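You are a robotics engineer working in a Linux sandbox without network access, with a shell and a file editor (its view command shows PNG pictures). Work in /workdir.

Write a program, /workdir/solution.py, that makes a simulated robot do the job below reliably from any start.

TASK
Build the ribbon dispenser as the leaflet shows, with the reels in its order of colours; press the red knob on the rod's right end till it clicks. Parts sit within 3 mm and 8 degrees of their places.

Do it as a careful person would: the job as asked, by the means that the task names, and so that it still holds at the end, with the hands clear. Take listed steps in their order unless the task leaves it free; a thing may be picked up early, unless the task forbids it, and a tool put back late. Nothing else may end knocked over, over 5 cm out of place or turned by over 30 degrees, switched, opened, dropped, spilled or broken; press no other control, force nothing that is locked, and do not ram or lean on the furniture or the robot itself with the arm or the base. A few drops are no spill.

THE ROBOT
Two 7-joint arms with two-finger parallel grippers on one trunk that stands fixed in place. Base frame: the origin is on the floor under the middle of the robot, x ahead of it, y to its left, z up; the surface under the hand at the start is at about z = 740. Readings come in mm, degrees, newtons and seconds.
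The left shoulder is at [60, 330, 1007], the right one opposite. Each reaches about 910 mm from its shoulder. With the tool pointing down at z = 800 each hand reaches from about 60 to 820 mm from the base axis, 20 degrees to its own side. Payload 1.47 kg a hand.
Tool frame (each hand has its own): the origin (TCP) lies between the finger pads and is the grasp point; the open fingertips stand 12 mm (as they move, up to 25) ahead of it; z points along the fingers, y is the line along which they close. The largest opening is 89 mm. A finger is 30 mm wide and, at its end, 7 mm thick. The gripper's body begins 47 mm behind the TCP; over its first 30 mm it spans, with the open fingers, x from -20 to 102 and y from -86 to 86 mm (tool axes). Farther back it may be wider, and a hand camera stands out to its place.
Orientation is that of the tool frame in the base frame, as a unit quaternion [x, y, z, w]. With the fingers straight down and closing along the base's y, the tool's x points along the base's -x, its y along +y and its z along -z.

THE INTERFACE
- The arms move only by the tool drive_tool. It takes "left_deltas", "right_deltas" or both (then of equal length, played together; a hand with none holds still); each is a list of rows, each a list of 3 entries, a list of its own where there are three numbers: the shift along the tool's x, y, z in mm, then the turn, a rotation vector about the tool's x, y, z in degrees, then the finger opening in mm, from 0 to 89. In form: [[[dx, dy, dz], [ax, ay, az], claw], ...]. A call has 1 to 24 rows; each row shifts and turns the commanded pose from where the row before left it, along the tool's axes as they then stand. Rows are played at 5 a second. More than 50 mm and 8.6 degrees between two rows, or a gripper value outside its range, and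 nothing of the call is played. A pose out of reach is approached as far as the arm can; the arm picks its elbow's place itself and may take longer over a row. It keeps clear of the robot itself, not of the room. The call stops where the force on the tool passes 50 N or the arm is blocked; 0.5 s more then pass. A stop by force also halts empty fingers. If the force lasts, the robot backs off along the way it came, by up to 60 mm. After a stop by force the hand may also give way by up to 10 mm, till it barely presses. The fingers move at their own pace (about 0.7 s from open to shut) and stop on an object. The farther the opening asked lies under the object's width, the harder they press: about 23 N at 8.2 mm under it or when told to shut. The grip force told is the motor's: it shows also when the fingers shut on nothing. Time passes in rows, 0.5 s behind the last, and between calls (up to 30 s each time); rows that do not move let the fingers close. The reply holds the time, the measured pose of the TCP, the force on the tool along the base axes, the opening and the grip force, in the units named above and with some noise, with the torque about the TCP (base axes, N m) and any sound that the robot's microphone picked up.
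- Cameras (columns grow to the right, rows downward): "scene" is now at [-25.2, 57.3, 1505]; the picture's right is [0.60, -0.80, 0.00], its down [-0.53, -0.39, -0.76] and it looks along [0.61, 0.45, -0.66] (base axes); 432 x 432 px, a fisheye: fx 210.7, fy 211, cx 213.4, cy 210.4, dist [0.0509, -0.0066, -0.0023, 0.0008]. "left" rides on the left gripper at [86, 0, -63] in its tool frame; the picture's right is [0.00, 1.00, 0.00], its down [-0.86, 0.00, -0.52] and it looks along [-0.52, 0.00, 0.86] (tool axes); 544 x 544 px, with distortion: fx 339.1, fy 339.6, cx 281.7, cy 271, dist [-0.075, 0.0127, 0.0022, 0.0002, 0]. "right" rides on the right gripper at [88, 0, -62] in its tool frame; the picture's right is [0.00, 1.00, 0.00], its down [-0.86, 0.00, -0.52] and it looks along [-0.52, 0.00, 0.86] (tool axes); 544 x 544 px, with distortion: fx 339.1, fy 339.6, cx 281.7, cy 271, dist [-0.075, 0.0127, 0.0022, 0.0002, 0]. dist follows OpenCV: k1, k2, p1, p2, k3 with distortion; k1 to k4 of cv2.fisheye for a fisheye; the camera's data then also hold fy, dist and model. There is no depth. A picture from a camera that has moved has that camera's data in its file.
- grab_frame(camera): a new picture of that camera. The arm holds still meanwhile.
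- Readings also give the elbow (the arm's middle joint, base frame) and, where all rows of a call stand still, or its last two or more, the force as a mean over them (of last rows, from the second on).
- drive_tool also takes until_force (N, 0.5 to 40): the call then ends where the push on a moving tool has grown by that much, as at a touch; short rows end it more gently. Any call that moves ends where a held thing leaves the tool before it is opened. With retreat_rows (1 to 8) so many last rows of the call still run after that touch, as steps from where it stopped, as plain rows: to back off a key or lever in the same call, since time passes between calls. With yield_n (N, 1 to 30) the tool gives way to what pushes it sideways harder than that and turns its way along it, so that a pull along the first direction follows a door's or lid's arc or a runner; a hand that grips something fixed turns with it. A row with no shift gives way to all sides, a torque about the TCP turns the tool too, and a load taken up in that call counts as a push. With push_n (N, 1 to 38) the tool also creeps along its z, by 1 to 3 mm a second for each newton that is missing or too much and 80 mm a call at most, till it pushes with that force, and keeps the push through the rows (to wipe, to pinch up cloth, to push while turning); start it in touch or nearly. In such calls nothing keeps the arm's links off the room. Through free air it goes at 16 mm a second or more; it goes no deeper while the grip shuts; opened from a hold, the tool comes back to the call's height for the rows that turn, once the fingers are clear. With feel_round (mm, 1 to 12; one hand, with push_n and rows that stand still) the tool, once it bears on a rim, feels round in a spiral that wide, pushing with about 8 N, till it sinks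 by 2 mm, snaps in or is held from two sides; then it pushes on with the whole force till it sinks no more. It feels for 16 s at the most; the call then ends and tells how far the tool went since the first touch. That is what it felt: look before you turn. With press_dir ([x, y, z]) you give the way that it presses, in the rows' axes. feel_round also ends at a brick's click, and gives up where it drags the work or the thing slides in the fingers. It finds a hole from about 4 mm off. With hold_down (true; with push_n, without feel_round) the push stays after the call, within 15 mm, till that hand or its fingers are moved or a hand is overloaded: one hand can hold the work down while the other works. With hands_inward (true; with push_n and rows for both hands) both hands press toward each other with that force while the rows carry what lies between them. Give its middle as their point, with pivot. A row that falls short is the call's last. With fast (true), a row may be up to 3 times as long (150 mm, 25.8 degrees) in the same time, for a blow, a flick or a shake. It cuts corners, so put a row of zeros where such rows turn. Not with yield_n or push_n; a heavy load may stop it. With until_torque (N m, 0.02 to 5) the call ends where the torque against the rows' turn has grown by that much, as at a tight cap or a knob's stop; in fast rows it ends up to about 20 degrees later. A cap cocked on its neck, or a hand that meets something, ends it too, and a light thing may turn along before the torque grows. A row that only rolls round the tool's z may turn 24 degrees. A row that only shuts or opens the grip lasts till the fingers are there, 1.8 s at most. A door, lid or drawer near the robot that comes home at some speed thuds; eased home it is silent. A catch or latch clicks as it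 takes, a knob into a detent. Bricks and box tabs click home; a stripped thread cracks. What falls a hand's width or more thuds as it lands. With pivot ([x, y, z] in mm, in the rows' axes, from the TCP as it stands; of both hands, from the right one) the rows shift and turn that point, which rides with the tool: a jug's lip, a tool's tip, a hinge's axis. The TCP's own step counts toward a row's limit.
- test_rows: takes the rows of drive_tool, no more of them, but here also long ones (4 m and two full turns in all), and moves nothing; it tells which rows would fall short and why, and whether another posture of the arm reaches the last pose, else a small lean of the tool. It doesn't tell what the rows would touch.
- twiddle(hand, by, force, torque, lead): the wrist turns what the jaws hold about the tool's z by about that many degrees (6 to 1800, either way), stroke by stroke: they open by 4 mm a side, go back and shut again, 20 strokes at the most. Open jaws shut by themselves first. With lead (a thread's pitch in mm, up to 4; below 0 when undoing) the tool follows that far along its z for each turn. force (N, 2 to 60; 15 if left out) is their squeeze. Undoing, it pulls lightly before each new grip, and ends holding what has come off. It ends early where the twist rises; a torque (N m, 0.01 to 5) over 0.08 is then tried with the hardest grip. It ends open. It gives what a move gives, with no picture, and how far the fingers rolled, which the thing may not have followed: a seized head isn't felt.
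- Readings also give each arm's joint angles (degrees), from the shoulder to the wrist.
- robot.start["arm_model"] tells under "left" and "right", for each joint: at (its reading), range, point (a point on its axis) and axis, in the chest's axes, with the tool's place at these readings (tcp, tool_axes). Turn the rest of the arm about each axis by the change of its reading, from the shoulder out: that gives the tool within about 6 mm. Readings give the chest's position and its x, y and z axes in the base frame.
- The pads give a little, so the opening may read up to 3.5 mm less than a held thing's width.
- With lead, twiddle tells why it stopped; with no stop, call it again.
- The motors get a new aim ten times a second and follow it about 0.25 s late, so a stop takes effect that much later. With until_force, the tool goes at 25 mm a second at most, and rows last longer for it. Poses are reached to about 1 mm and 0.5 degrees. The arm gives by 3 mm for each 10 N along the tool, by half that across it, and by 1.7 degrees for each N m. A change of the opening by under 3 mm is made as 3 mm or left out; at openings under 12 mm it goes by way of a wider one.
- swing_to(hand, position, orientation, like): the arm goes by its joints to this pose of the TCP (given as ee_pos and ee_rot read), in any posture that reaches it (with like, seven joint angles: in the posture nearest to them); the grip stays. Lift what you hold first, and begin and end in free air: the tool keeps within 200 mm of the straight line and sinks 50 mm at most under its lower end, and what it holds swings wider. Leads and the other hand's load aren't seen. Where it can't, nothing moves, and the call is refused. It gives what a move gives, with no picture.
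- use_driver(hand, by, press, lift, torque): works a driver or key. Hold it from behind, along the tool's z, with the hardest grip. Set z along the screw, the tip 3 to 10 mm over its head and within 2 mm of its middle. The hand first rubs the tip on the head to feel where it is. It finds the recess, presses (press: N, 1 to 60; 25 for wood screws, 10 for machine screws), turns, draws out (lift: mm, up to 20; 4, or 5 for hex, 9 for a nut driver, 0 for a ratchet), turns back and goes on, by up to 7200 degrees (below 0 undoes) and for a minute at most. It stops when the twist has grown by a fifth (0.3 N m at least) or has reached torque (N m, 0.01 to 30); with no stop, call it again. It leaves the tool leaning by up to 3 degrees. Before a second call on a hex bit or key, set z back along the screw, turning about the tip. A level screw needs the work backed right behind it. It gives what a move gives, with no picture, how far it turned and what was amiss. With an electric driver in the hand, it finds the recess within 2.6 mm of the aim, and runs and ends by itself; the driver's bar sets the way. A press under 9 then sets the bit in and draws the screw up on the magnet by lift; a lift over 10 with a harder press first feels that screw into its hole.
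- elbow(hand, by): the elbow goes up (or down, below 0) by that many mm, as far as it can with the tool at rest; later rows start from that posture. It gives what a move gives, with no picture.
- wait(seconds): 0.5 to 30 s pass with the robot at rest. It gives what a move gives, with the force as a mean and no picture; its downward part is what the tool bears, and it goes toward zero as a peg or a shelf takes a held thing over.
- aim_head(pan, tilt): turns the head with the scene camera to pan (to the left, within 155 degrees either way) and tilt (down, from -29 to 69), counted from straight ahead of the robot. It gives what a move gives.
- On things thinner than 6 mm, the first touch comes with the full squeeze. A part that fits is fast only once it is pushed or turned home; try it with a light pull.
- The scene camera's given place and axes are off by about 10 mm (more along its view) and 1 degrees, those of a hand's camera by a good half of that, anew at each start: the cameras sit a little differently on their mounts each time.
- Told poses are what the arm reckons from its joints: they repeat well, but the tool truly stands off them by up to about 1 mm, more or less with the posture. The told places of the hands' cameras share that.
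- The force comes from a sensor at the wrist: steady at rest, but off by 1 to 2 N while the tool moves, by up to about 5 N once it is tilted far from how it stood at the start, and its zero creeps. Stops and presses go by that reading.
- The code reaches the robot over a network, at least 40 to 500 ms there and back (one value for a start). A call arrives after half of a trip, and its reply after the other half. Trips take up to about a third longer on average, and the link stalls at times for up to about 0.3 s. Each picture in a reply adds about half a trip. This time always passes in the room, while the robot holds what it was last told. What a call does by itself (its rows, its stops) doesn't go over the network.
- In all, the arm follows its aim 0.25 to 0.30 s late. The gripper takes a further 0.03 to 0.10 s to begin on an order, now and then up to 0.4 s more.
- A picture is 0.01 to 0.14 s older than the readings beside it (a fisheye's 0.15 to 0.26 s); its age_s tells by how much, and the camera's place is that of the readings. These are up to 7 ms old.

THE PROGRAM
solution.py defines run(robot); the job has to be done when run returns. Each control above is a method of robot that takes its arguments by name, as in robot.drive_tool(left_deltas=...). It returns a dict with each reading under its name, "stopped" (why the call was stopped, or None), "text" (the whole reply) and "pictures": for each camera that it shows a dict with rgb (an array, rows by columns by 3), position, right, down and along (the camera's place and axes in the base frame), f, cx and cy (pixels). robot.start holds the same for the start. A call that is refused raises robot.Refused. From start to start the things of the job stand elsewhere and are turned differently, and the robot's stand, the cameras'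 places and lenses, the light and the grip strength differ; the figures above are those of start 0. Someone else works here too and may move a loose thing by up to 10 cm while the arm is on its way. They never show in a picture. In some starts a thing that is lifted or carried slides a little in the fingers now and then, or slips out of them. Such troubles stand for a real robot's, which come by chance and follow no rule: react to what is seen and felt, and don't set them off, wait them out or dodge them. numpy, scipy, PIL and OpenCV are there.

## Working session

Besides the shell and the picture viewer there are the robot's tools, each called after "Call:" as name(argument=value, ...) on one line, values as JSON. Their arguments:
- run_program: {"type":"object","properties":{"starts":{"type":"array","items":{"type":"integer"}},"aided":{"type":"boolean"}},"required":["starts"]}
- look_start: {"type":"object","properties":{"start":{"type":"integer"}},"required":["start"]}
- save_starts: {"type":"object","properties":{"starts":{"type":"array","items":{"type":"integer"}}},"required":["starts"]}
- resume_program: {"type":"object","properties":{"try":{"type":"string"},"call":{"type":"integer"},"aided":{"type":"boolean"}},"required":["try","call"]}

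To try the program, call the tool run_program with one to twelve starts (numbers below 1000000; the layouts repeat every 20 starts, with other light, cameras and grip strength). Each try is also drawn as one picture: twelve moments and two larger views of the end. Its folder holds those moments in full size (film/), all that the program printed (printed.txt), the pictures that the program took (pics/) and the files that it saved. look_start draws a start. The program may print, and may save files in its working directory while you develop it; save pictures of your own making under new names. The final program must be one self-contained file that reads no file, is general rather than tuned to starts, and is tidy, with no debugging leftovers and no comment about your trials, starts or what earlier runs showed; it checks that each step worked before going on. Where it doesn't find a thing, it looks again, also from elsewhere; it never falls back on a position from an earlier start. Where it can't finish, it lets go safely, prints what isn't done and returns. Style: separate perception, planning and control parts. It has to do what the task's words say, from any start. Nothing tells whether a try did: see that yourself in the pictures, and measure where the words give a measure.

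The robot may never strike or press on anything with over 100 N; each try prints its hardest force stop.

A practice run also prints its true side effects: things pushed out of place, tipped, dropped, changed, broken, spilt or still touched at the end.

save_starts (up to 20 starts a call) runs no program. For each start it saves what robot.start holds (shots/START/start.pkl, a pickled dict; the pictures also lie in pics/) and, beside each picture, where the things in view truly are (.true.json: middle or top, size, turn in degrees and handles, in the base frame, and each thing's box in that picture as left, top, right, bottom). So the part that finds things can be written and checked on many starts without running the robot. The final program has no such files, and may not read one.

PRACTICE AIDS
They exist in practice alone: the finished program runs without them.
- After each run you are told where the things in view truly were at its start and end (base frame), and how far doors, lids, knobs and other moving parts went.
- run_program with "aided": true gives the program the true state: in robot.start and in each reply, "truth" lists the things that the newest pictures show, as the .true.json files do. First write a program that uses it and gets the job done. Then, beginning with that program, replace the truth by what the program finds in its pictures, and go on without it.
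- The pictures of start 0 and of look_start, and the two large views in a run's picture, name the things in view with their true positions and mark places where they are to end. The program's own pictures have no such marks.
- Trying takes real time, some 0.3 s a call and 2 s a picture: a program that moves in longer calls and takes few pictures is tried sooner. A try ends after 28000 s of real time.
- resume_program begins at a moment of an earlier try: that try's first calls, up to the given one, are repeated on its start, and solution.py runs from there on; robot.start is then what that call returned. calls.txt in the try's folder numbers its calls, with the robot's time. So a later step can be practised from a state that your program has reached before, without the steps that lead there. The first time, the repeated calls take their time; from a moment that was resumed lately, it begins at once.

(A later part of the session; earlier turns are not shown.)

Call:
run_program(starts=[0,1,2,3], aided=true)

```text
start 0: the program ran to its end; ended at 643 s after 348 calls; force stops 0; side effects: ribbon rod is still touched; picture: runs/010_start0/film.png
truly, at the start (base frame, mm): dispenser board middle [458.0, 187.0, 750.0], turned 71.0 degrees; end cheek middle [352.0, -89.0, 771.0], turned -5.0 degrees; reel divider middle [316.0, -70.0, 771.0], turned -5.0 degrees; reel divider middle [392.0, -77.0, 771.0], turned -5.0 degrees; reel divider middle [429.0, -80.0, 771.0], turned -5.0 degrees; reel divider middle [505.0, -87.0, 771.0], turned -5.0 degrees; end cheek middle [466.0, -98.0, 771.0], turned -5.0 degrees; ribbon reel middle [527.0, 353.0, 778.0], turned -3.0 degrees; ribbon reel middle [365.0, 363.0, 778.0], turned 177.0 degrees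; ribbon reel middle [581.0, 350.0, 778.0], turned 176.0 degrees; ribbon reel middle [473.0, 357.0, 778.0], turned 176.0 degrees; ribbon reel middle [419.0, 360.0, 778.0], turned 176.0 degrees; reel rod middle [309.0, 136.0, 764.0], turned -177.0 degrees; guide bar middle [245.0, 130.0, 764.0], turned -177.0 degrees; rod knob middle [277.0, 132.0, 759.0], turned -177.0 degrees; teal mailer front wall middle [273.0, 655.0, 741.0], turned to 0.0 degrees (shut 90.0, open 0.0)
truly, at the end (base frame, mm): dispenser board middle [457.0, 168.0, 750.0], turned -82.0 degrees; end cheek middle [464.0, 91.0, 771.0], turned -82.0 degrees; reel divider middle [474.0, 124.0, 771.0], turned -82.0 degrees; reel divider middle [470.0, 154.0, 771.0], turned 98.0 degrees; reel divider middle [466.0, 185.0, 771.0], turned 98.0 degrees; reel divider middle [461.0, 216.0, 771.0], turned 98.0 degrees; end cheek middle [442.0, 244.0, 771.0], turned -82.0 degrees; ribbon reel middle [459.0, 230.0, 784.0], turned 8.0 degrees; ribbon reel middle [464.0, 200.0, 784.0], turned 8.0 degrees; ribbon reel middle [468.0, 170.0, 784.0], turned 9.0 degrees; ribbon reel middle [473.0, 139.0, 784.0], turned 8.0 degrees; ribbon reel middle [477.0, 108.0, 784.0], turned -6.0 degrees; reel rod middle [439.0, 357.0, 784.0], turned -171.0 degrees; guide bar middle [246.0, 130.0, 764.0], turned -177.0 degrees; rod knob middle [278.0, 132.0, 759.0], turned -177.0 degrees; teal mailer right inner wall middle [347.0, 488.0, 741.0], turned to -0.0 degrees (shut 90.0, open 0.0)
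truly, parts that move: teal mailer front wall turns from 90 (shut) to 0 (open) degrees: 0 at the start, 0 to 0 on the way, 0 at the end; teal mailer right inner wall turns from 90 (shut) to 0 (open) degrees: -0 at the start, -0 to -0 on the way, -0 at the end; teal mailer right lid wing turns from 90 (shut) to 0 (open) degrees: 0 at the start, 0 to 0 on the way, 0 at the end
Not done: the right hand can't get to where it is needed
[348 642] end real 770 cpu 53

start 1: the program ran to its end; ended at 706 s after 371 calls; force stops 0; side effects: ribbon bar is still touched; picture: runs/010_start1/film.png
truly, at the start (base frame, mm): dispenser board middle [543.0, 64.0, 750.0], turned -71.0 degrees; end cheek middle [414.0, -155.0, 771.0], turned 6.0 degrees; reel divider middle [375.0, -144.0, 771.0], turned 6.0 degrees; reel divider middle [450.0, -136.0, 771.0], turned 6.0 degrees; reel divider middle [488.0, -131.0, 771.0], turned 6.0 degrees; reel divider middle [563.0, -123.0, 771.0], turned 6.0 degrees; end cheek middle [527.0, -142.0, 771.0], turned 6.0 degrees; ribbon reel middle [571.0, 263.0, 778.0], turned -10.0 degrees; ribbon reel middle [412.0, 292.0, 778.0], turned 170.0 degrees; ribbon reel middle [625.0, 254.0, 778.0], turned 170.0 degrees; ribbon reel middle [518.0, 273.0, 778.0], turned 170.0 degrees; ribbon reel middle [465.0, 282.0, 778.0], turned 170.0 degrees; reel rod middle [417.0, 101.0, 764.0], turned -166.0 degrees; guide bar middle [356.0, 83.0, 764.0], turned -166.0 degrees; rod knob middle [387.0, 90.0, 759.0], turned -166.0 degrees; reel holder middle [518.0, 273.0, 747.0], turned -10.0 degrees
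truly, at the end (base frame, mm): dispenser board middle [543.0, 65.0, 750.0], turned -71.0 degrees; end cheek middle [603.0, -45.0, 743.0], turned -78.0 degrees; reel divider middle [592.0, 35.0, 781.0], turned -64.0 degrees; reel divider middle [576.0, 61.0, 781.0], turned -59.0 degrees; reel divider middle [560.0, 85.0, 781.0], turned -59.0 degrees; reel divider middle [542.0, 112.0, 780.0], turned -70.0 degrees; end cheek middle [516.0, 134.0, 777.0], turned -69.0 degrees; ribbon reel middle [537.0, 125.0, 791.0], turned -172.0 degrees; ribbon reel middle [553.0, 98.0, 790.0], turned -105.0 degrees; ribbon reel middle [569.0, 73.0, 790.0], turned -162.0 degrees; ribbon reel middle [584.0, 49.0, 790.0], turned -129.0 degrees; ribbon reel middle [600.0, 23.0, 791.0], turned -74.0 degrees; reel rod middle [567.0, 75.0, 793.0], turned -147.0 degrees; guide bar middle [370.0, -420.0, 960.0], turned 142.0 degrees; rod knob middle [582.0, -13.0, 765.0], turned -151.0 degrees; bobbin middle [352.0, -370.0, 759.0], turned 90.0 degrees
truly, parts that move: teal mailer right inner wall turns from 90 (shut) to 0 (open) degrees: -0 at the start, -0 to -0 on the way, -0 at the end
Not done: the board is not to be seen
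[371 705] end real 886 cpu 75

start 2: the program ran to its end; ended at 169 s after 88 calls; force stops 0; side effects: none; picture: runs/010_start2/film.png
truly, at the start (base frame, mm): dispenser board middle [480.0, -6.0, 750.0], turned 52.0 degrees; end cheek middle [293.0, -220.0, 771.0], turned -9.0 degrees; reel divider middle [257.0, -199.0, 771.0], turned -9.0 degrees; reel divider middle [333.0, -211.0, 771.0], turned -9.0 degrees; reel divider middle [370.0, -217.0, 771.0], turned -9.0 degrees; reel divider middle [445.0, -228.0, 771.0], turned -9.0 degrees; end cheek middle [405.0, -237.0, 771.0], turned -9.0 degrees; ribbon reel middle [520.0, 202.0, 778.0], turned -10.0 degrees; ribbon reel middle [360.0, 229.0, 778.0], turned 170.0 degrees; ribbon reel middle [573.0, 193.0, 778.0], turned 170.0 degrees; ribbon reel middle [467.0, 211.0, 778.0], turned 170.0 degrees; ribbon reel middle [414.0, 220.0, 778.0], turned 170.0 degrees; reel rod middle [320.0, 5.0, 764.0], turned -170.0 degrees; guide bar middle [257.0, -9.0, 764.0], turned -170.0 degrees; rod knob middle [289.0, -3.0, 759.0], turned -170.0 degrees; reel holder middle [467.0, 211.0, 747.0], turned -10.0 degrees
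truly, at the end (base frame, mm): dispenser board middle [479.0, -7.0, 750.0], turned -90.0 degrees; end cheek middle [475.0, -85.0, 771.0], turned -90.0 degrees; reel divider middle [258.0, -200.0, 771.0], turned -8.0 degrees; reel divider middle [333.0, -211.0, 771.0], turned -8.0 degrees; reel divider middle [371.0, -216.0, 771.0], turned -8.0 degrees; reel divider middle [446.0, -228.0, 771.0], turned -8.0 degrees; end cheek middle [411.0, -175.0, 770.0], turned -27.0 degrees; ribbon reel middle [520.0, 202.0, 778.0], turned -10.0 degrees; ribbon reel middle [360.0, 229.0, 778.0], turned 170.0 degrees; ribbon reel middle [573.0, 193.0, 778.0], turned 170.0 degrees; ribbon reel middle [467.0, 211.0, 778.0], turned 170.0 degrees; ribbon reel middle [414.0, 220.0, 778.0], turned 170.0 degrees; reel rod middle [320.0, 5.0, 764.0], turned -170.0 degrees; guide bar middle [257.0, -9.0, 764.0], turned -170.0 degrees; rod knob middle [289.0, -3.0, 759.0], turned -170.0 degrees; reel holder middle [467.0, 211.0, 747.0], turned -10.0 degrees
truly, parts that move: teal mailer lid turns from 90 (shut) to 0 (open) degrees: -0 at the start, -0 to -0 on the way, -0 at the end; teal mailer right inner wall turns from 90 (shut) to 0 (open) degrees: -0 at the start, -0 to -0 on the way, -0 at the end; teal mailer right outer wall turns from 90 (shut) to 0 (open) degrees: -0 at the start, -0 to -0 on the way, -0 at the end
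Not done: the cheek slipped
[88 169] end real 207 cpu 28

start 3: the program ran to its end; ended at 722 s after 344 calls; force stops 0; side effects: ribbon rod is still touched; picture: runs/010_start3/film.png
truly, at the start (base frame, mm): dispenser board middle [534.0, 140.0, 750.0], turned -179.0 degrees; end cheek middle [406.0, -115.0, 771.0], turned -19.0 degrees; reel divider middle [375.0, -88.0, 771.0], turned -19.0 degrees; reel divider middle [447.0, -113.0, 771.0], turned -19.0 degrees; reel divider middle [483.0, -125.0, 771.0], turned -19.0 degrees; reel divider middle [555.0, -149.0, 771.0], turned -19.0 degrees; end cheek middle [514.0, -151.0, 771.0], turned -19.0 degrees; ribbon reel middle [541.0, 306.0, 778.0], turned 17.0 degrees; ribbon reel middle [386.0, 258.0, 778.0], turned -163.0 degrees; ribbon reel middle [593.0, 322.0, 778.0], turned -163.0 degrees; ribbon reel middle [490.0, 290.0, 778.0], turned -163.0 degrees; ribbon reel middle [438.0, 274.0, 778.0], turned -163.0 degrees; reel rod middle [388.0, 86.0, 764.0], turned 168.0 degrees; guide bar middle [325.0, 97.0, 764.0], turned 168.0 degrees; rod knob middle [356.0, 90.0, 759.0], turned 168.0 degrees; reel holder middle [490.0, 290.0, 747.0], turned 17.0 degrees
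truly, at the end (base frame, mm): dispenser board middle [503.0, 120.0, 750.0], turned -90.0 degrees; end cheek middle [499.0, 43.0, 771.0], turned -90.0 degrees; reel divider middle [514.0, 74.0, 771.0], turned -90.0 degrees; reel divider middle [514.0, 105.0, 771.0], turned -90.0 degrees; reel divider middle [513.0, 136.0, 771.0], turned 91.0 degrees; reel divider middle [513.0, 167.0, 771.0], turned -90.0 degrees; end cheek middle [498.0, 198.0, 771.0], turned -90.0 degrees; ribbon reel middle [513.0, 182.0, 784.0], turned -180.0 degrees; ribbon reel middle [514.0, 150.0, 784.0], turned 16.0 degrees; ribbon reel middle [514.0, 120.0, 784.0], turned 0.0 degrees; ribbon reel middle [514.0, 89.0, 784.0], turned 177.0 degrees; ribbon reel middle [514.0, 58.0, 784.0], turned 0.0 degrees; reel rod middle [513.0, 308.0, 784.0], turned -180.0 degrees; guide bar middle [325.0, 97.0, 764.0], turned 168.0 degrees; rod knob middle [356.0, 90.0, 759.0], turned 168.0 degrees; teal mailer right back ear middle [469.0, 510.0, 741.0], turned to 0.0 degrees (shut 90.0, open 0.0)
truly, parts that move: teal mailer right back ear turns from 90 (shut) to 0 (open) degrees: 0 at the start, 0 to 0 on the way, 0 at the end
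Not done: the right hand can't get to where it is needed
[344 722] end real 793 cpu 54
```

```bash
cd /workdir; awk '/== thread_rod/{f=1} f' runs/010_start1/log.txt | cut -c1-200 | sed 's/STOP stopped in row/STOP row/; s/(.* hand): the force on.*much//' | head -90; echo; tail -22 runs/010_start2/log.txt | cut -c1-200
```

```text
[288 531] == thread_rod real 649 cpu 48
[288 531] grasp left rod cost 5.3 way [0. 0. 0.] hold [0. 0. 0.]
[289 537]   l 24  p [392.6 194.7 848.8] e [-0.2 -0.3 -0.  -0.2 -0.1  0.2] F [-0.94 -0.32 -0.13] w 88.8 
[290 537] follow [290] rod holder True [386.6  90.6 740.1] yaw -75.6 moved [-0.61  0.43 -0.02] agree 0.71 slack [ 0.   -0.    0.17 -0.01  0.02  0.  ]
[290 537] sees [290] rod True [0.63 0.09 0.1  0.   0.12 0.02] agree 0.71
[291 539]   l 4  p [393.5 194.1 834.5] e [ 0.1 -0.6  0.2 -0.2  0.2 -0.2] F [-1.  -0.4  0.3] w 35.6 
[292 542]   l 7 {'until_force': 5} p [393.5 194.3 781.9] e [ 0.  -0.3 -0.4  0.2  0.1 -0.2] F [-1.   0.1 -0.1] w 35.6 
[293 543]   l 2  p [393.4 194.5 779.6] e [-0.1 -0.1  0.3  0.2  0.1 -0.2] F [-0.9  0.   0. ] w 35.6 
[294 544]   l 3  p [393.4 194.5 779.7] e [-0.  -0.   0.2  0.   0.  -0. ] F [-0.89 -0.06  0.02] w 21.6 
[295 547]   l 10  p [393.2 195.1 787.5] e [-0.2  0.6 -0.1  0.   0.  -0. ] F [-0.86 -0.14 -0.19] w 21.6 
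[296 550]   l 10  p [393.4 194.6 800.9] e [ 0.1 -0.3 -0.6  0.   0.  -0. ] F [-1.01 -0.23 -0.19] w 21.6 
[297 554]   l 14  p [459.1 336.7 799.2] e [ 0.3 -0.3  0.  -0.3 -0.4  0.4] F [-0.94 -0.19  0.03] w 21.6 
[299 563]   r 39  p [392.5 166.3 905.9] e [ 0.5 -0.1 -0.1 -0.1 -0.3  0.2] F [ 0.1  -0.31 -0.5 ] w 88.8 
[303 577]   r 55  p [507.6 156.  951.5] e [ 0.7 -0.2  0.2 -0.1  0.1  0. ] F [ 0.21 -0.09 -0.36] w 88.8 
[304 577] follow [300, 304] board True [543.2  63.7 740.1] yaw -71.0 moved [-1.12  1.86  0.02] agree 0.70 slack [ 0.04 -0.11 -0.17  0.   -0.05  0.01] [ 0.04 -0.11 -0.17  0.   -0.05  0.01]
[304 577] gauge [300, 304] rod True [ 0.48 -0.48 -1.46  0.   -0.36 -0.07] agree 0.70 0.80
[305 579]   l 2  p [463.5 330.3 800.4] e [ 0.3 -0.3 -0.6  0.4 -0.  -0.2] F [-1.3 -0.3 -0.2] w 21.6 
[306 580]   l 2  p [463.7 331.1 800.8] e [ 0.5  0.5 -0.2 -0.2 -0.1  0.2] F [-0.7  0.  -0.1] w 21.6 
[307 583]   r 9  p [562.1 -78.5 920.7] e [ 0.5  0.2 -0.1 -0.2  0.2 -0.1] F [ 0.28 -0.6  -0.97] w 88.8 
[309 585]   l 7 {'until_force': 4} p [472.6 302.1 801.6] e [-0.3 -0.2  0.6 -0.2 -0.1  0.3] F [-1.  -0.1 -0.2] w 21.6 
[310 585] follow [310] board True [542.8  62.7 740.1] yaw -70.9 moved [ 0.88 -0.72  0.11] agree 0.80 slack [-0.02  0.   -0.09  0.03 -0.02 -0.01]
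[311 588]   l 7 {'until_force': 4} p [481.7 273.2 801.3] e [-0.2  0.5  0.3  0.4 -0.  -0.1] F [-1.3 -0.4 -0.2] w 21.6 
[312 588] follow [312] board True [542.6  62.6 740.1] yaw -71.1 moved [ 0.03 -0.22 -0.2 ] agree 0.80 slack [ 0.02 -0.    0.09  0.02 -0.01 -0.  ]
[313 590]   l 7 {'until_force': 4} p [492.7 244.5 800.7] e [ 0.5  0.  -0.3 -0.1 -0.  -0.2] F [-1.1  0.2 -0.2] w 21.6 
[314 590] follow [314] board True [542.6  62.6 740.1] yaw -71.1 moved [-0.06 -0.01 -0.  ] agree 0.81 slack [ 0.03 -0.    0.11  0.02 -0.02 -0.  ]
[315 593]   l 6 {'until_force': 4} p [502.  215.7 800.8] e [ 0.1 -0.4 -0.2 -0.2 -0.1  0.1] F [-0.7  0.   0. ] w 21.6 
[316 593] follow [316] board True [542.6  62.5 740.1] yaw -71.0 moved [ 0.15 -0.03  0.03] agree 0.81 slack [ 0.03 -0.    0.12  0.02 -0.   -0.  ]
[317 596]   l 6 {'until_force': 4} p [511.7 187.4 801.6] e [ 0.1 -0.2  0.6  0.3  0.   0.1] F [-0.7 -0.3 -0.3] w 21.6 
[318 596] follow [318] board True [542.7  62.3 740.1] yaw -71.0 moved [0.12 0.01 0.02] agree 0.80 slack [ 0.02 -0.    0.09  0.02  0.   -0.01]
[319 598]   l 7 {'until_force': 4} p [522.6 158.2 801. ] e [ 0.6  1.  -0.  -0.1  0.1 -0.3] F [-1.8  1.8  0.2] w 21.6 
[320 598] follow [320] board True [542.7  62.6 740.1] yaw -71.0 moved [-0.2   0.07  0.02] agree 0.78 slack [ 0.   -0.    0.02  0.02 -0.02 -0.  ]
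[321 600]   l 3  p [522.6 158.1 801. ] e [ 0.2  0.2 -0.  -0.   0.  -0.1] F [-1.13  0.41 -0.07] w 36.4 
[322 602]   l 6  p [522.3 157.1 851.3] e [-0.3 -0.5  0.3 -0.   0.  -0. ] F [-1.4 -0.5 -0.1] w 36.4 
[323 602] follow [323] board True [542.8  62.5 740.1] yaw -70.9 moved [0.09 0.09 0.06] agree 0.79 slack [ 0.01 -0.    0.05  0.02 -0.02 -0.01]
[323 602] sees [323] rod True [-1.69  0.45  0.28  0.   -0.14  0.23] agree 0.51
[323 602] == press_knob real 733 cpu 53
[323 602] grasp right knob cost 9.7 way [-7.  0.  0.] hold [  0.   0. 180.]
[323 602] route right short inf
[324 605]   l 10  p [370.7 420.2 980.2] e [ 0.7  0.2  0.1 -0.   0.3  0.3] F [-0.7 -0.4 -0.4] w 36.4 
[325 608]   r 9  p [399.1  86.4 846.2] e [-0.2  0.6 -0.5  0.1 -0.1  0.1] F [ 0.04 -0.18 -0.99] w 88.8 
[326 608] follow [326] rod holder True [387.   89.  740.1] yaw -75.5 moved [1.66 0.03 0.14] agree 0.78 slack [ 0.    0.1  -0.86 -0.02  0.01  0.  ]
[326 608] sees [326] knob True [-0.42  0.02  0.04  0.   -0.66 -0.31] agree 0.77
[326 608] bore 326 False
[327 609]   r 4  p [398.4  83.9 831.8] e [ 0.4  0.1 -0.  -0.   0.   0.2] F [ 0.4 -0.3 -0.9] w 28.8 
[328 612]   r 7 {'until_force': 5} p [392.3  82.3 780.7] e [ 0.5 -0.1  0.5  0.   0.  -0.3] F [ 0.2 -0.2 -0.7] w 28.8 
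[329 613]   r 2  p [391.3  82.3 777.3] e [-0.2 -0.   0.1  0.   0.  -0.3] F [ 0.3 -0.2 -0.6] w 28.8 
[330 615]   r 3  p [391.3  82.3 777.3] e [-0.1 -0.   0.   0.   0.  -0.1] F [ 0.31 -0.27 -0.55] w 22.0 
[331 618]   r 10  p [391.1  82.3 785.1] e [-0.2 -0.  -0.2  0.   0.  -0. ] F [ 0.23 -0.39 -0.79] w 22.0 
[332 620]   r 10  p [391.1  82.4 798.7] e [-0.1  0.1 -0.5  0.   0.  -0. ] F [ 0.32 -0.2  -0.88] w 22.0 
[333 624]   r 14  p [593.  -52.3 842.6] e [-0.6 -1.2  0.4  0.3  0.1  0.2] F [ 0.49 -0.31 -0.71] w 22.0 
[334 627]   l 13  p [572.2  73.5 951.6] e [ 1.3 -0.1  0.7  0.1 -0.   0.2] F [-1.05 -0.66 -0.32] w 88.8 
[336 627] follow [335, 336] board True [543.1  64.  740.1] yaw -71.2 moved [-1.33  0.83 -0.27] agree 0.65 slack [ 0.05 -0.21  0.37  0.02 -0.05  0.01] [-0.07 -0.23 -0.11  0.04 -0.02  0.02]
[336 627] gauge [335, 336] knob True [-0.53 -0.05 -0.04 -0.01 -0.36 -0.44] agree 0.64 0.67
[337 630]   l 8  p [521.6 184.  808.1] e [ 7.6  0.4 14.6 -1.3 -1.4 -0.3] F [ 0.81  3.27 22.3 ] w 0.0 STOP the hand bears on something
[338 632]   l 3  p [513.6 183.1 823.8] e [-0.4 -0.5  0.3 -0.1 -0.2 -0.3] F [-1.1 -0.3 -0.2] w 0.0 
[339 633]   l 3  p [514.6 183.8 793.1] e [ 0.6  0.2 -0.4  0.   0.  -0.2] F [-0.74 -0.16 -0.42] w 0.0 
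[340 635]   l 4 {'until_force': 2} p [517.2 174.3 794.2] e [-0.   0.2  0.7  0.   0.   0.1] F [-1.2  0.3  0. ] w 0.0 
[341 636]   r 3  p [593.7 -51.2 801.7] e [ 0.  -0.5 -0.5 -0.   0.1  0.2] F [-0.1 -0.4 -0.8] w 22.0 
[342 637]   r 2  p [591.8 -44.8 801.5] e [ 0.1  0.2  0.3 -0.1  0.1 -0.2] F [ 0.2 -0.4 -0.7] w 22.0 
[343 640]   r 12 {'until_force': 12} p [581.6 -15.8 801.6] e [-0.2 -0.1  0.4 -0.  -0.3  0.2] F [ 0.  -2.3 -0.2] w 22.0 
[344 641]   r 2 {'until_force': 20} p [581.5 -15.4 801.6] e [-0.3  0.3  0.4 -0.1 -0.  -0.1] F [ 0.5 -1.4 -0.7] w 22.0 
[345 642]   r 2 {'until_force': 30} p [581.6 -15.5 801.6] e [-0.2  0.2  0.4 -0.1 -0.2 -0.1] F [ 0.3 -0.8 -0.8] w 22.0 
[346 644]   r 3  p [581.4 -15.5 800.4] e [-0.2  0.  -1.1 -0.  -0.1 -0. ] F [-0.19 -0.59 -0.73] w 35.6 
[347 645]   r 6  p [582.2 -16.1 851. ] e [ 0.5 -0.3  0.3 -0.  -0.   0.2] F [ 0.5 -0.4 -0.6] w 35.6 
[348 647]   l 5  p [515.  181.6 843.9] e [ 0.4 -0.2 -0.1  0.  -0.2  0. ] F [-1.2 -0.2 -0.3] w 0.0 
[349 650]   r 7  p [533.9  20.6 939. ] e [-0.4  0.2 -0.3  0.1  0.2  0.1] F [-0.07 -0.53 -0.52] w 88.8 
[350 650] follow [350] board False [543.1  64.1 740.1] yaw -71.2 moved [0. 0. 0.] agree 0.19 slack [0.   0.   0.01 0.   0.01 0.  ]
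[350 650] grasp left bar cost 5.2 way [  0.   0. 180.] hold [0. 0. 0.]
[350 650] grasp right bar cost 5.2 way [0. 0. 0.] hold [0. 0. 0.]
[350 650] == lower_in bar real 813 cpu 56
[350 650] grasp right bar cost 5.2 way [0. 0. 0.] hold [0. 0. 0.]
[352 661]   r 43  p [355.3  81.6 852.7] e [-0.7  0.1 -1.2 -0.3 -0.  -0.2] F [ 0.32 -0.17 -1.06] w 88.8 
[353 661] follow [353] rod holder True [387.4  89.1 740.1] yaw -75.6 moved [-0.03  0.44 -0.07] agree 0.72 slack [-0.    0.   -0.74 -0.05  0.03  0.  ]
[353 661] sees [353] bar True [-0.45 -0.13 -0.03  0.   -0.02  0.09] agree 0.57
[354 663]   r 4  p [356.6  82.  838.8] e [ 0.4  0.4 -0.2 -0.1  0.1  0.1] F [ 0.2 -0.4 -0.6] w 22.4 
[355 666]   r 7 {'until_force': 5} p [355.9  81.8 787.5] e [-0.3  0.2  0.5 -0.1  0.1  0.1] F [ 0.4 -0.4 -0.8] w 22.4 
[356 667]   r 2  p [356.2  81.9 784.6] e [-0.   0.3  0.6 -0.1  0.1  0.1] F [ 0.3 -0.1 -0.4] w 22.4 
[357 668]   r 3  p [355.9  81.8 783.7] e [-0.3  0.  -0.7 -0.   0.  -0.5] F [ 0.25 -0.15 -0.92] w 7.6 
[358 671]   r 10  p [356.3  81.  792. ] e [ 0.3 -0.8  0.1 -0.   0.  -0.2] F [ 0.59 -0.3  -1.19] w 7.6 
[359 674]   r 10  p [356.4  81.2 805.8] e [ 0.2 -0.  -0.2 -0.   0.  -0. ] F [ 0.25 -0.25 -1.18] w 7.6 
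[360 676]   r 7  p [481.8  43.2 827.6] e [-0.3 -0.2 -0.8  0.4 -0.3  0.2] F [ 0.24 -0.46 -0.46] w 7.6 
[361 679]   l 9  p [508.8 159.8 927.6] e [-0.3  0.6 -0.1  0.1  0.1  0.1] F [-1.52 -0.45 -0.29] w 88.8 
[363 679] follow [362, 363] board False [543.1  64.1 740.1] yaw -71.2 moved [0. 0. 0.] agree 0.20 slack [ 0.18 -0.04  0.13  0.02  0.05 -0.  ] [-0.12 -0.06  0.05  0.01 -0.02 -0.01]
[363 679] == search board real 847 cpu 59
[364 684]   r 14  p [ 369.9 -420.6  981. ] e [-0.1 -0.6  0.9 -0.   0.1 -0. ] F [ 0.5  0.  -1.1] w 7.6 
[366 694]   l 41  p [ 495.6   67.  1020.2] e [-0.2 -0.3 -0.6  0.2 -0.  -0.1] F [-1.21 -0.34 -0.13] w 88.8 
[367 694] find board False 
[368 699]   l 4  p [ 496.1  137.3 1020.5] e [ 0.3  0.  -0.3 -0.1  0.1 -0.2] F [-1.43 -0.04 -0.33] w 88.8 
[369 699] find board False 
[370 705]   l 6  p [ 495.3   -2.8 1021.4] e [-0.5 -0.1  0.6  0.1  0.1  0.1] F [-1.   -0.99 -0.09] w 88.8 

[71 139]   r 3  p [490.4 -84.6 797.9] e [ 0.1 -0.1 -0.  -0.  -0.   0. ] F [-0.06 -0.2   0.14] w 18.0 
[72 141]   r 6  p [490.9 -84.5 847.6] e [-0.1 -0.  -0.3 -0.  -0.   0. ] F [-0.2  0.   0. ] w 18.0 
[73 141] follow [73] board True [478.3  -6.5 740.4] yaw -89.7 moved [-0.18  0.09 -0.06] agree 0.86 slack [ 0.11 -0.    0.25  0.01 -0.01 -0.  ]
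[73 141] sees [73] cheek True [ 0.02  0.09  0.08  0.02  0.69 -0.21] agree 0.73
[73 141] == lower_in cheek real 174 cpu 27
[73 141] grasp right cheek cost 0.0 way [0. 0. 0.] hold [  0.   0. -90.]
[74 144]   r 13  p [ 407.5 -222.2  868.3] e [-0.5  0.2 -0.   0.   0.  -0.1] F [-0.2  -0.35 -0.13] w 88.7 
[75 144] follow [75] plate holder True [ 351.4 -213.7  740.4] yaw 171.5 moved [-0.02  0.04  0.2 ] agree 0.78 slack [ 0.    0.    0.33 -0.03 -0.02  0.  ]
[75 144] sees [75] cheek True [ 0.35  0.14 -0.02 -0.08  0.21  0.33] agree 0.67
[76 146]   r 5  p [ 408.7 -222.2  853.5] e [ 0.8 -0.3  0.3  0.1  0.1  0. ] F [-0.2 -0.2 -0.1] w 23.6 
[77 149]   r 7 {'until_force': 5} p [ 407.6 -221.9  800.8] e [-0.1  0.  -0.4  0.1  0.1  0. ] F [-0.1 -0.1  0. ] w 23.6 
[78 150]   r 2  p [ 407.6 -221.8  798.6] e [-0.1  0.1  0.4  0.1  0.1  0. ] F [-0.1 -0.3  0. ] w 23.6 
[79 152]   r 3  p [ 407.6 -221.9  798.6] e [-0.  -0.1  0.1  0.   0.   0. ] F [-0.09 -0.27 -0.09] w 5.9 
[80 154]   r 10  p [ 408.2 -222.   805.8] e [ 0.6 -0.1 -0.8  0.   0.   0. ] F [-0.19 -0.37 -0.2 ] w 5.9 
[81 157]   r 10  p [ 408.  -221.6  820.1] e [-0.   0.4  0.1  0.   0.   0. ] F [-0.19 -0.24 -0.24] w 5.9 
[81 157] route right short inf
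[82 160]   l 12  p [369.  420.  981.1] e [-1.   0.   0.7  0.1 -0.  -0.3] F [ 0.5 -0.4 -0.1] w 88.4 
[83 162]   r 17  p [445.4 -85.9 844. ] e [ -43.4 -157.    -0.2   -0.1    0.1  -43.7] F [ 0.  -0.3  0. ] w 0.0 STOP stopped in row 8 (right hand): the held thing left the tool; the comma
[84 163]   r 3  p [445.2 -86.1 874.6] e [-0.2 -0.2  0.5 -0.1  0.1 -0.1] F [-0.1 -0.3 -0.1] w 0.0 
[85 166]   r 8  p [489.1  71.  843.9] e [ 0.3 -0.1 -0.3 -0.1 -0.2 -0.1] F [-0.05  0.11  0.16] w 0.0 
[86 169]   l 10  p [440.9 187.6 909.7] e [-0.3 -0.6  0.2 -0.   0.1 -0.2] F [ 0.9  -1.34 -0.75] w 88.4 
[88 169] end real 207 cpu 28
```

View /workdir/runs/010_start1/film.png

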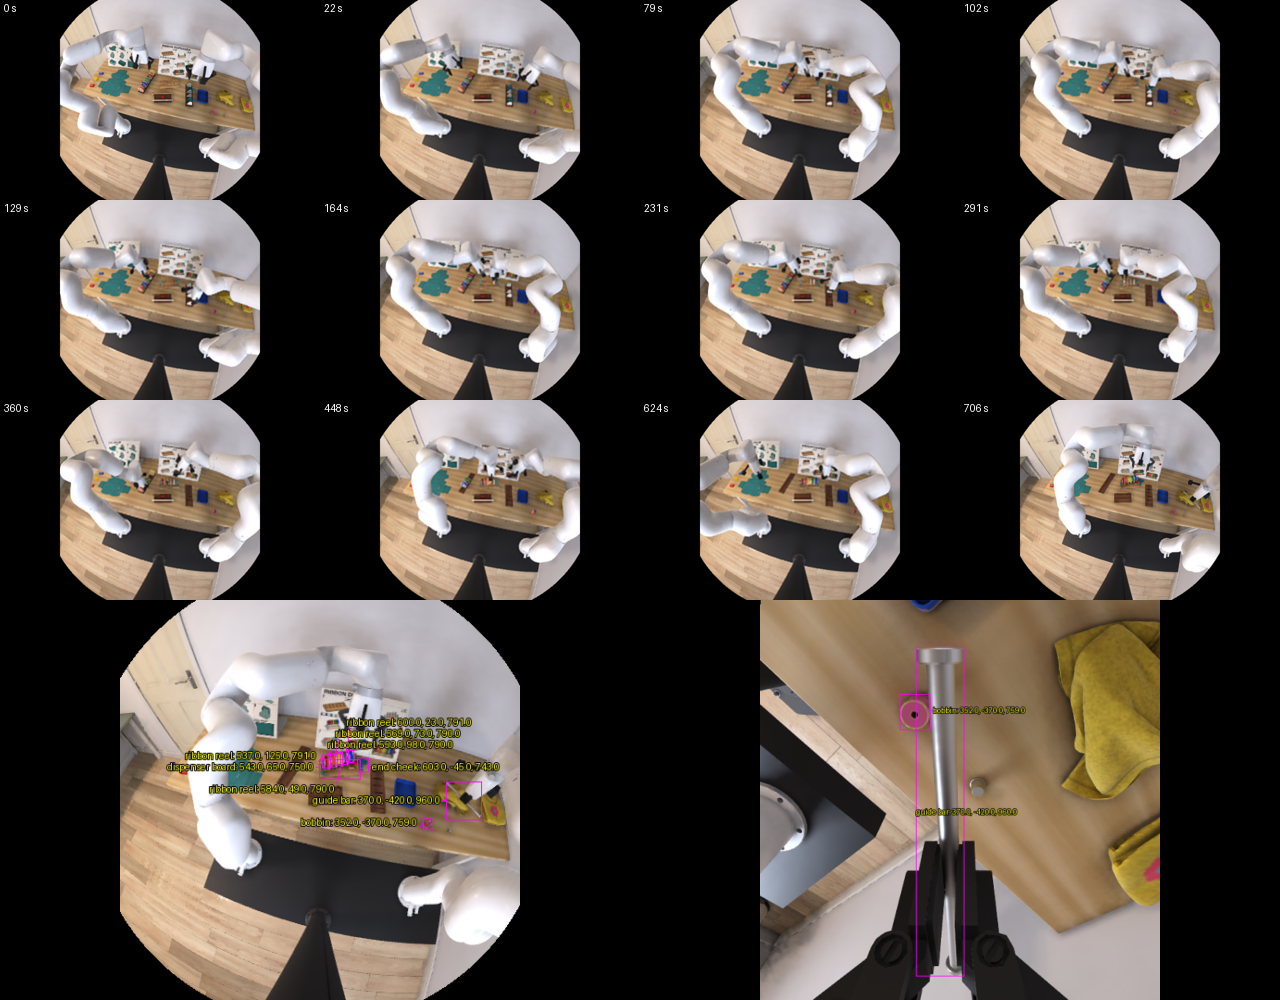

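```bash
cd /workdir && for s in 0 3; do tail -12 runs/010_start$s/log.txt | cut -c1-200; echo; done; ls runs/010_start2/film; grep -h "gauge" runs/010_start*/log.txt | cut -c1-120 | awk '{$1="";$2="";print}' | head -60
```

```text
[335 614]   l 3  p [304.6 233.6 780.5] e [ 0.1 -0.   0.2  0.  -0.   0.5] F [0.19 0.17 0.1 ] w 21.6 
[336 616]   l 10  p [304.3 233.9 788.2] e [-0.3  0.3 -0.2  0.  -0.   0.1] F [-0.11 -0.04 -0.03] w 21.6 
[337 619]   l 10  p [304.7 234.1 801.5] e [ 0.3  0.3 -0.8  0.  -0.   0. ] F [-0.15 -0.01 -0.21] w 21.6 
[338 623]   l 14  p [424.9 453.  800.2] e [-1.4 -0.   0.3 -0.1 -0.2 -0.4] F [ 0.13  0.22 -0.38] w 21.6 
[341 636]   r 52  p [335.6 267.2 906.7] e [ 0.3  0.1  0.1 -0.   0.1  0.1] F [-0.24 -0.2  -0.52] w 88.7 
[343 638]   r 8  p [ 372.8  256.7 1028.1] e [ -3.6  -0.7 -12.2   0.1  -2.8   1.4] F [ 0.  -0.4 -0.6] w 88.7 STOP the pose is out of reach
[344 639]   r 3  p [ 371.   256.  1031.2] e [ -1.8  -0.7 -26.9   0.   -0.   -0. ] F [-0.3 -0.4 -0.3] w 88.7 STOP the pose is out of reach
[345 640]   r 3  p [ 371.2  255.9 1031.2] e [-5.2 -1.5 -9.1  0.1 -2.8  1.4] F [-0.3 -0.4 -0.3] w 88.7 STOP the pose is out of reach
[346 641]   r 3  p [ 370.7  254.  1038.2] e [ -0.5  -1.9 -23.   -0.   -0.3   0. ] F [-0.4 -0.2 -0.4] w 88.7 STOP the pose is out of reach
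[347 642]   r 3  p [ 370.9  254.1 1038. ] e [-5.5 -3.3 -2.3  0.1 -3.1  1.4] F [-0.4 -0.2 -0.4] w 88.7 STOP the pose is out of reach
[348 642]   r 3  p [ 370.7  252.5 1040.8] e [ -0.2  -1.6 -27.2  -0.    0.1  -0. ] F [-0.2 -0.3 -0.3] w 88.7 STOP the pose is out of reach
[348 642] end real 770 cpu 53

[331 689]   l 3  p [407.7 182.2 778.9] e [-0.   0.  -0.2 -0.1  0.   0. ] F [0.7  0.08 1.2 ] w 21.6 
[332 692]   l 10  p [407.  182.2 786.9] e [-0.7  0.  -0.1  0.  -0.1  0. ] F [ 1.06 -0.09  1.16] w 21.6 
[333 695]   l 10  p [407.2 182.1 800.5] e [-0.  -0.1 -0.4 -0.1  0.1  0. ] F [0.93 0.23 1.13] w 21.6 
[334 700]   l 17  p [511.1 405.5 799.2] e [-0.2 -0.4 -0.1  0.1  0.1 -0.1] F [ 1.31 -0.02  1.13] w 21.6 
[337 714]   r 52  p [394.7 234.3 905.7] e [-0.4 -0.3 -0.4  0.1 -0.1  0. ] F [-0.01  0.08  0.27] w 88.4 
[339 716]   r 8  p [ 431.8  220.3 1028.8] e [ -2.7   1.2 -10.9  -0.1  -2.8   1.2] F [-0.3 -0.2  0.5] w 88.4 STOP the pose is out of reach
[340 718]   r 3  p [ 429.3  218.8 1035. ] e [ -2.5  -1.5 -23.8   0.1   0.    0. ] F [-0.2 -0.3  0.2] w 88.4 STOP the pose is out of reach
[341 719]   r 3  p [ 429.5  218.7 1034.8] e [-5.  -0.4 -4.9  0.  -2.9  1.2] F [ 0.1 -0.7  0. ] w 88.4 STOP the pose is out of reach
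[342 720]   r 3  p [ 428.2  217.2 1041.8] e [ -1.3  -1.5 -23.   -0.2  -0.2  -0.1] F [-0.2  0.1  0.2] w 88.4 STOP the pose is out of reach
[343 721]   r 3  p [ 428.3  217.1 1042.3] e [-6.2 -2.   2.6 -0.2 -3.   1.1] F [-0.3  0.1  0. ] w 88.4 STOP the pose is out of reach
[344 722]   r 3  p [ 427.5  216.7 1043.9] e [ -0.8  -0.4 -28.4   0.    0.   -0. ] F [-0.3 -0.2  0.8] w 88.4 STOP the pose is out of reach
[344 722] end real 793 cpu 54

00_0s.png
01_13s.png
02_46s.png
03_59s.png
04_73s.png
05_84s.png
06_95s.png
07_106s.png
08_119s.png
09_134s.png
10_154s.png
11_169s.png
  gauge [60, 61] cheek True [-0.07 -0.48 1.23 0.14 -0.06 0.17] agree 0.81 0.65
  gauge [79, 80] cheek True [-0.08 0.17 -0.47 0.05 -0.12 0.08] agree 0.71 0.26
  gauge [97, 98] divider True [-0.07 -0.34 0.23 -0.53 -0.11 0.1 ] agree 0.77 0.31
  gauge [115, 116] divider True [-0.1 0.6 -2.37 0.33 -0.1 0.07] agree 0.68 0.73
  gauge [133, 134] divider True [-0.09 0.5 0.78 -0.08 -0.07 0.02] agree 0.81 0.68
  gauge [151, 152] divider True [-0.08 -0.21 0.46 -3.23 -0.09 0.16] agree 0.47 0.77
  gauge [160, 161] divider True [-0.09 -0.05 0.67 -2.6 -0.07 0.12] agree 0.56 0.77
  gauge [171, 172] divider True [-0.11 -0.04 0.46 -2.03 -0.1 0.04] agree 0.67 0.75
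  gauge [182, 183] divider True [-0.13 0.69 0.41 -1.22 -0.09 0.02] agree 0.59 0.66
  gauge [239, 240] reel True [ 0.1 -0.02 -0.14 0. 0.32 -0.2 ] agree 0.89 0.86
  gauge [267, 268] reel True [-0.1 -0.02 -0.03 -0. 0.25 0.21] agree 0.88 0.85
  gauge [286, 287] reel True [ 0.86 -0.02 -0.22 -0. 0.1 -0.06] agree 0.90 0.89
  gauge [304, 305] reel True [ 0.71 -0.01 -0.45 0. 0.01 -0.22] agree 0.88 0.89
  gauge [323, 324] reel True [ 0.52 -0.02 -0.41 0. 0.01 0.01] agree 0.88 0.85
  gauge [35, 36] cheek True [ 0.01 -0.34 0.02 0.02 0.02 0.01] agree 0.76 0.61
  gauge [56, 57] cheek True [ 0. -0.07 0.26 0.3 0.02 -0.02] agree 0.73 0.65
  gauge [83, 84] divider True [ 0.01 -0.3 0.6 -0.12 -0.07 -0.01] agree 0.83 0.60
  gauge [92, 93] divider True [ 0. -0.55 0.56 -0.2 -0.13 -0.02] agree 0.83 0.63
  gauge [111, 112] divider True [ 0.03 -0.7 -2.03 0.01 -0.07 -0.09] agree 0.81 0.63
  gauge [130, 131] divider True [ 0.02 -0.7 -0.42 -0.42 -0.05 -0.07] agree 0.82 0.45
  gauge [151, 152] divider True [ 0.02 -0.8 -0.05 -0.64 -0.02 -0.05] agree 0.74 0.61
  gauge [183, 184] reel True [-0.07 -0.06 0.63 0. 0.34 0.03] agree 0.88 0.87
  gauge [201, 202] reel True [-0.12 -0.04 1.06 0. 0.03 -0.22] agree 0.92 0.88
  gauge [208, 209] reel True [-0.12 -0.04 1.08 -0. 0.01 -0.24] agree 0.91 0.88
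  gauge [215, 216] reel True [-0.12 -0.05 1.07 -0. 0.01 -0.23] agree 0.91 0.90
  gauge [236, 237] reel True [-0.28 -0.08 0.37 0. 0.09 0.29] agree 0.89 0.87
  gauge [255, 256] reel True [-0.01 -0.07 0.19 -0. 0.55 -0.06] agree 0.90 0.83
  gauge [264, 265] reel True [-0.03 -0.08 0.24 -0. 0.52 -0.09] agree 0.92 0.82
  gauge [282, 283] reel True [-0.25 -0.06 0.78 -0.01 -0.16 -0.39] agree 0.91 0.84
  gauge [300, 304] rod True [ 0.48 -0.48 -1.46 0. -0.36 -0.07] agree 0.70 0.80
  gauge [335, 336] knob True [-0.53 -0.05 -0.04 -0.01 -0.36 -0.44] agree 0.64 0.67
  gauge [65, 66] cheek True [-0.04 0.22 0.61 0.68 0.04 0.04] agree 0.78 0.57
  gauge [64, 65] cheek True [-0.01 -0.86 0.52 -0.17 0.05 -0.09] agree 0.71 0.39
  gauge [86, 87] cheek True [-0.06 -0.6 -0.18 0.14 -0.03 0.1 ] agree 0.72 0.31
  gauge [105, 106] divider True [-0.01 -0.56 0.14 -0.62 0.03 -0.02] agree 0.65 0.39
  gauge [124, 125] divider True [-0.01 -0.26 0.5 -0.35 0.08 -0.02] agree 0.65 0.64
  gauge [145, 146] divider True [-0.02 0.12 1.09 -0.28 0.02 -0.01] agree 0.74 0.67
  gauge [165, 166] divider True [-0.03 -0.44 -1.58 0.73 -0.1 0.12] agree 0.69 0.77
  gauge [188, 189] reel True [ 0.47 -0.04 -0.56 -0. 0.21 0.1 ] agree 0.89 0.89
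  gauge [206, 207] reel True [-0.37 -0.05 0.23 -0. 0.23 0.17] agree 0.85 0.90
  gauge [227, 228] reel True [-0.23 -0.06 0.14 0. 0.28 -0.24] agree 0.88 0.90
  gauge [287, 288] reel True [ 0.27 0.05 -0.06 0. 0.21 0.3 ] agree 0.90 0.84
  gauge [315, 316] reel True [-0.2 -0.06 -0.25 -0. -0.26 0.11] agree 0.88 0.89
```

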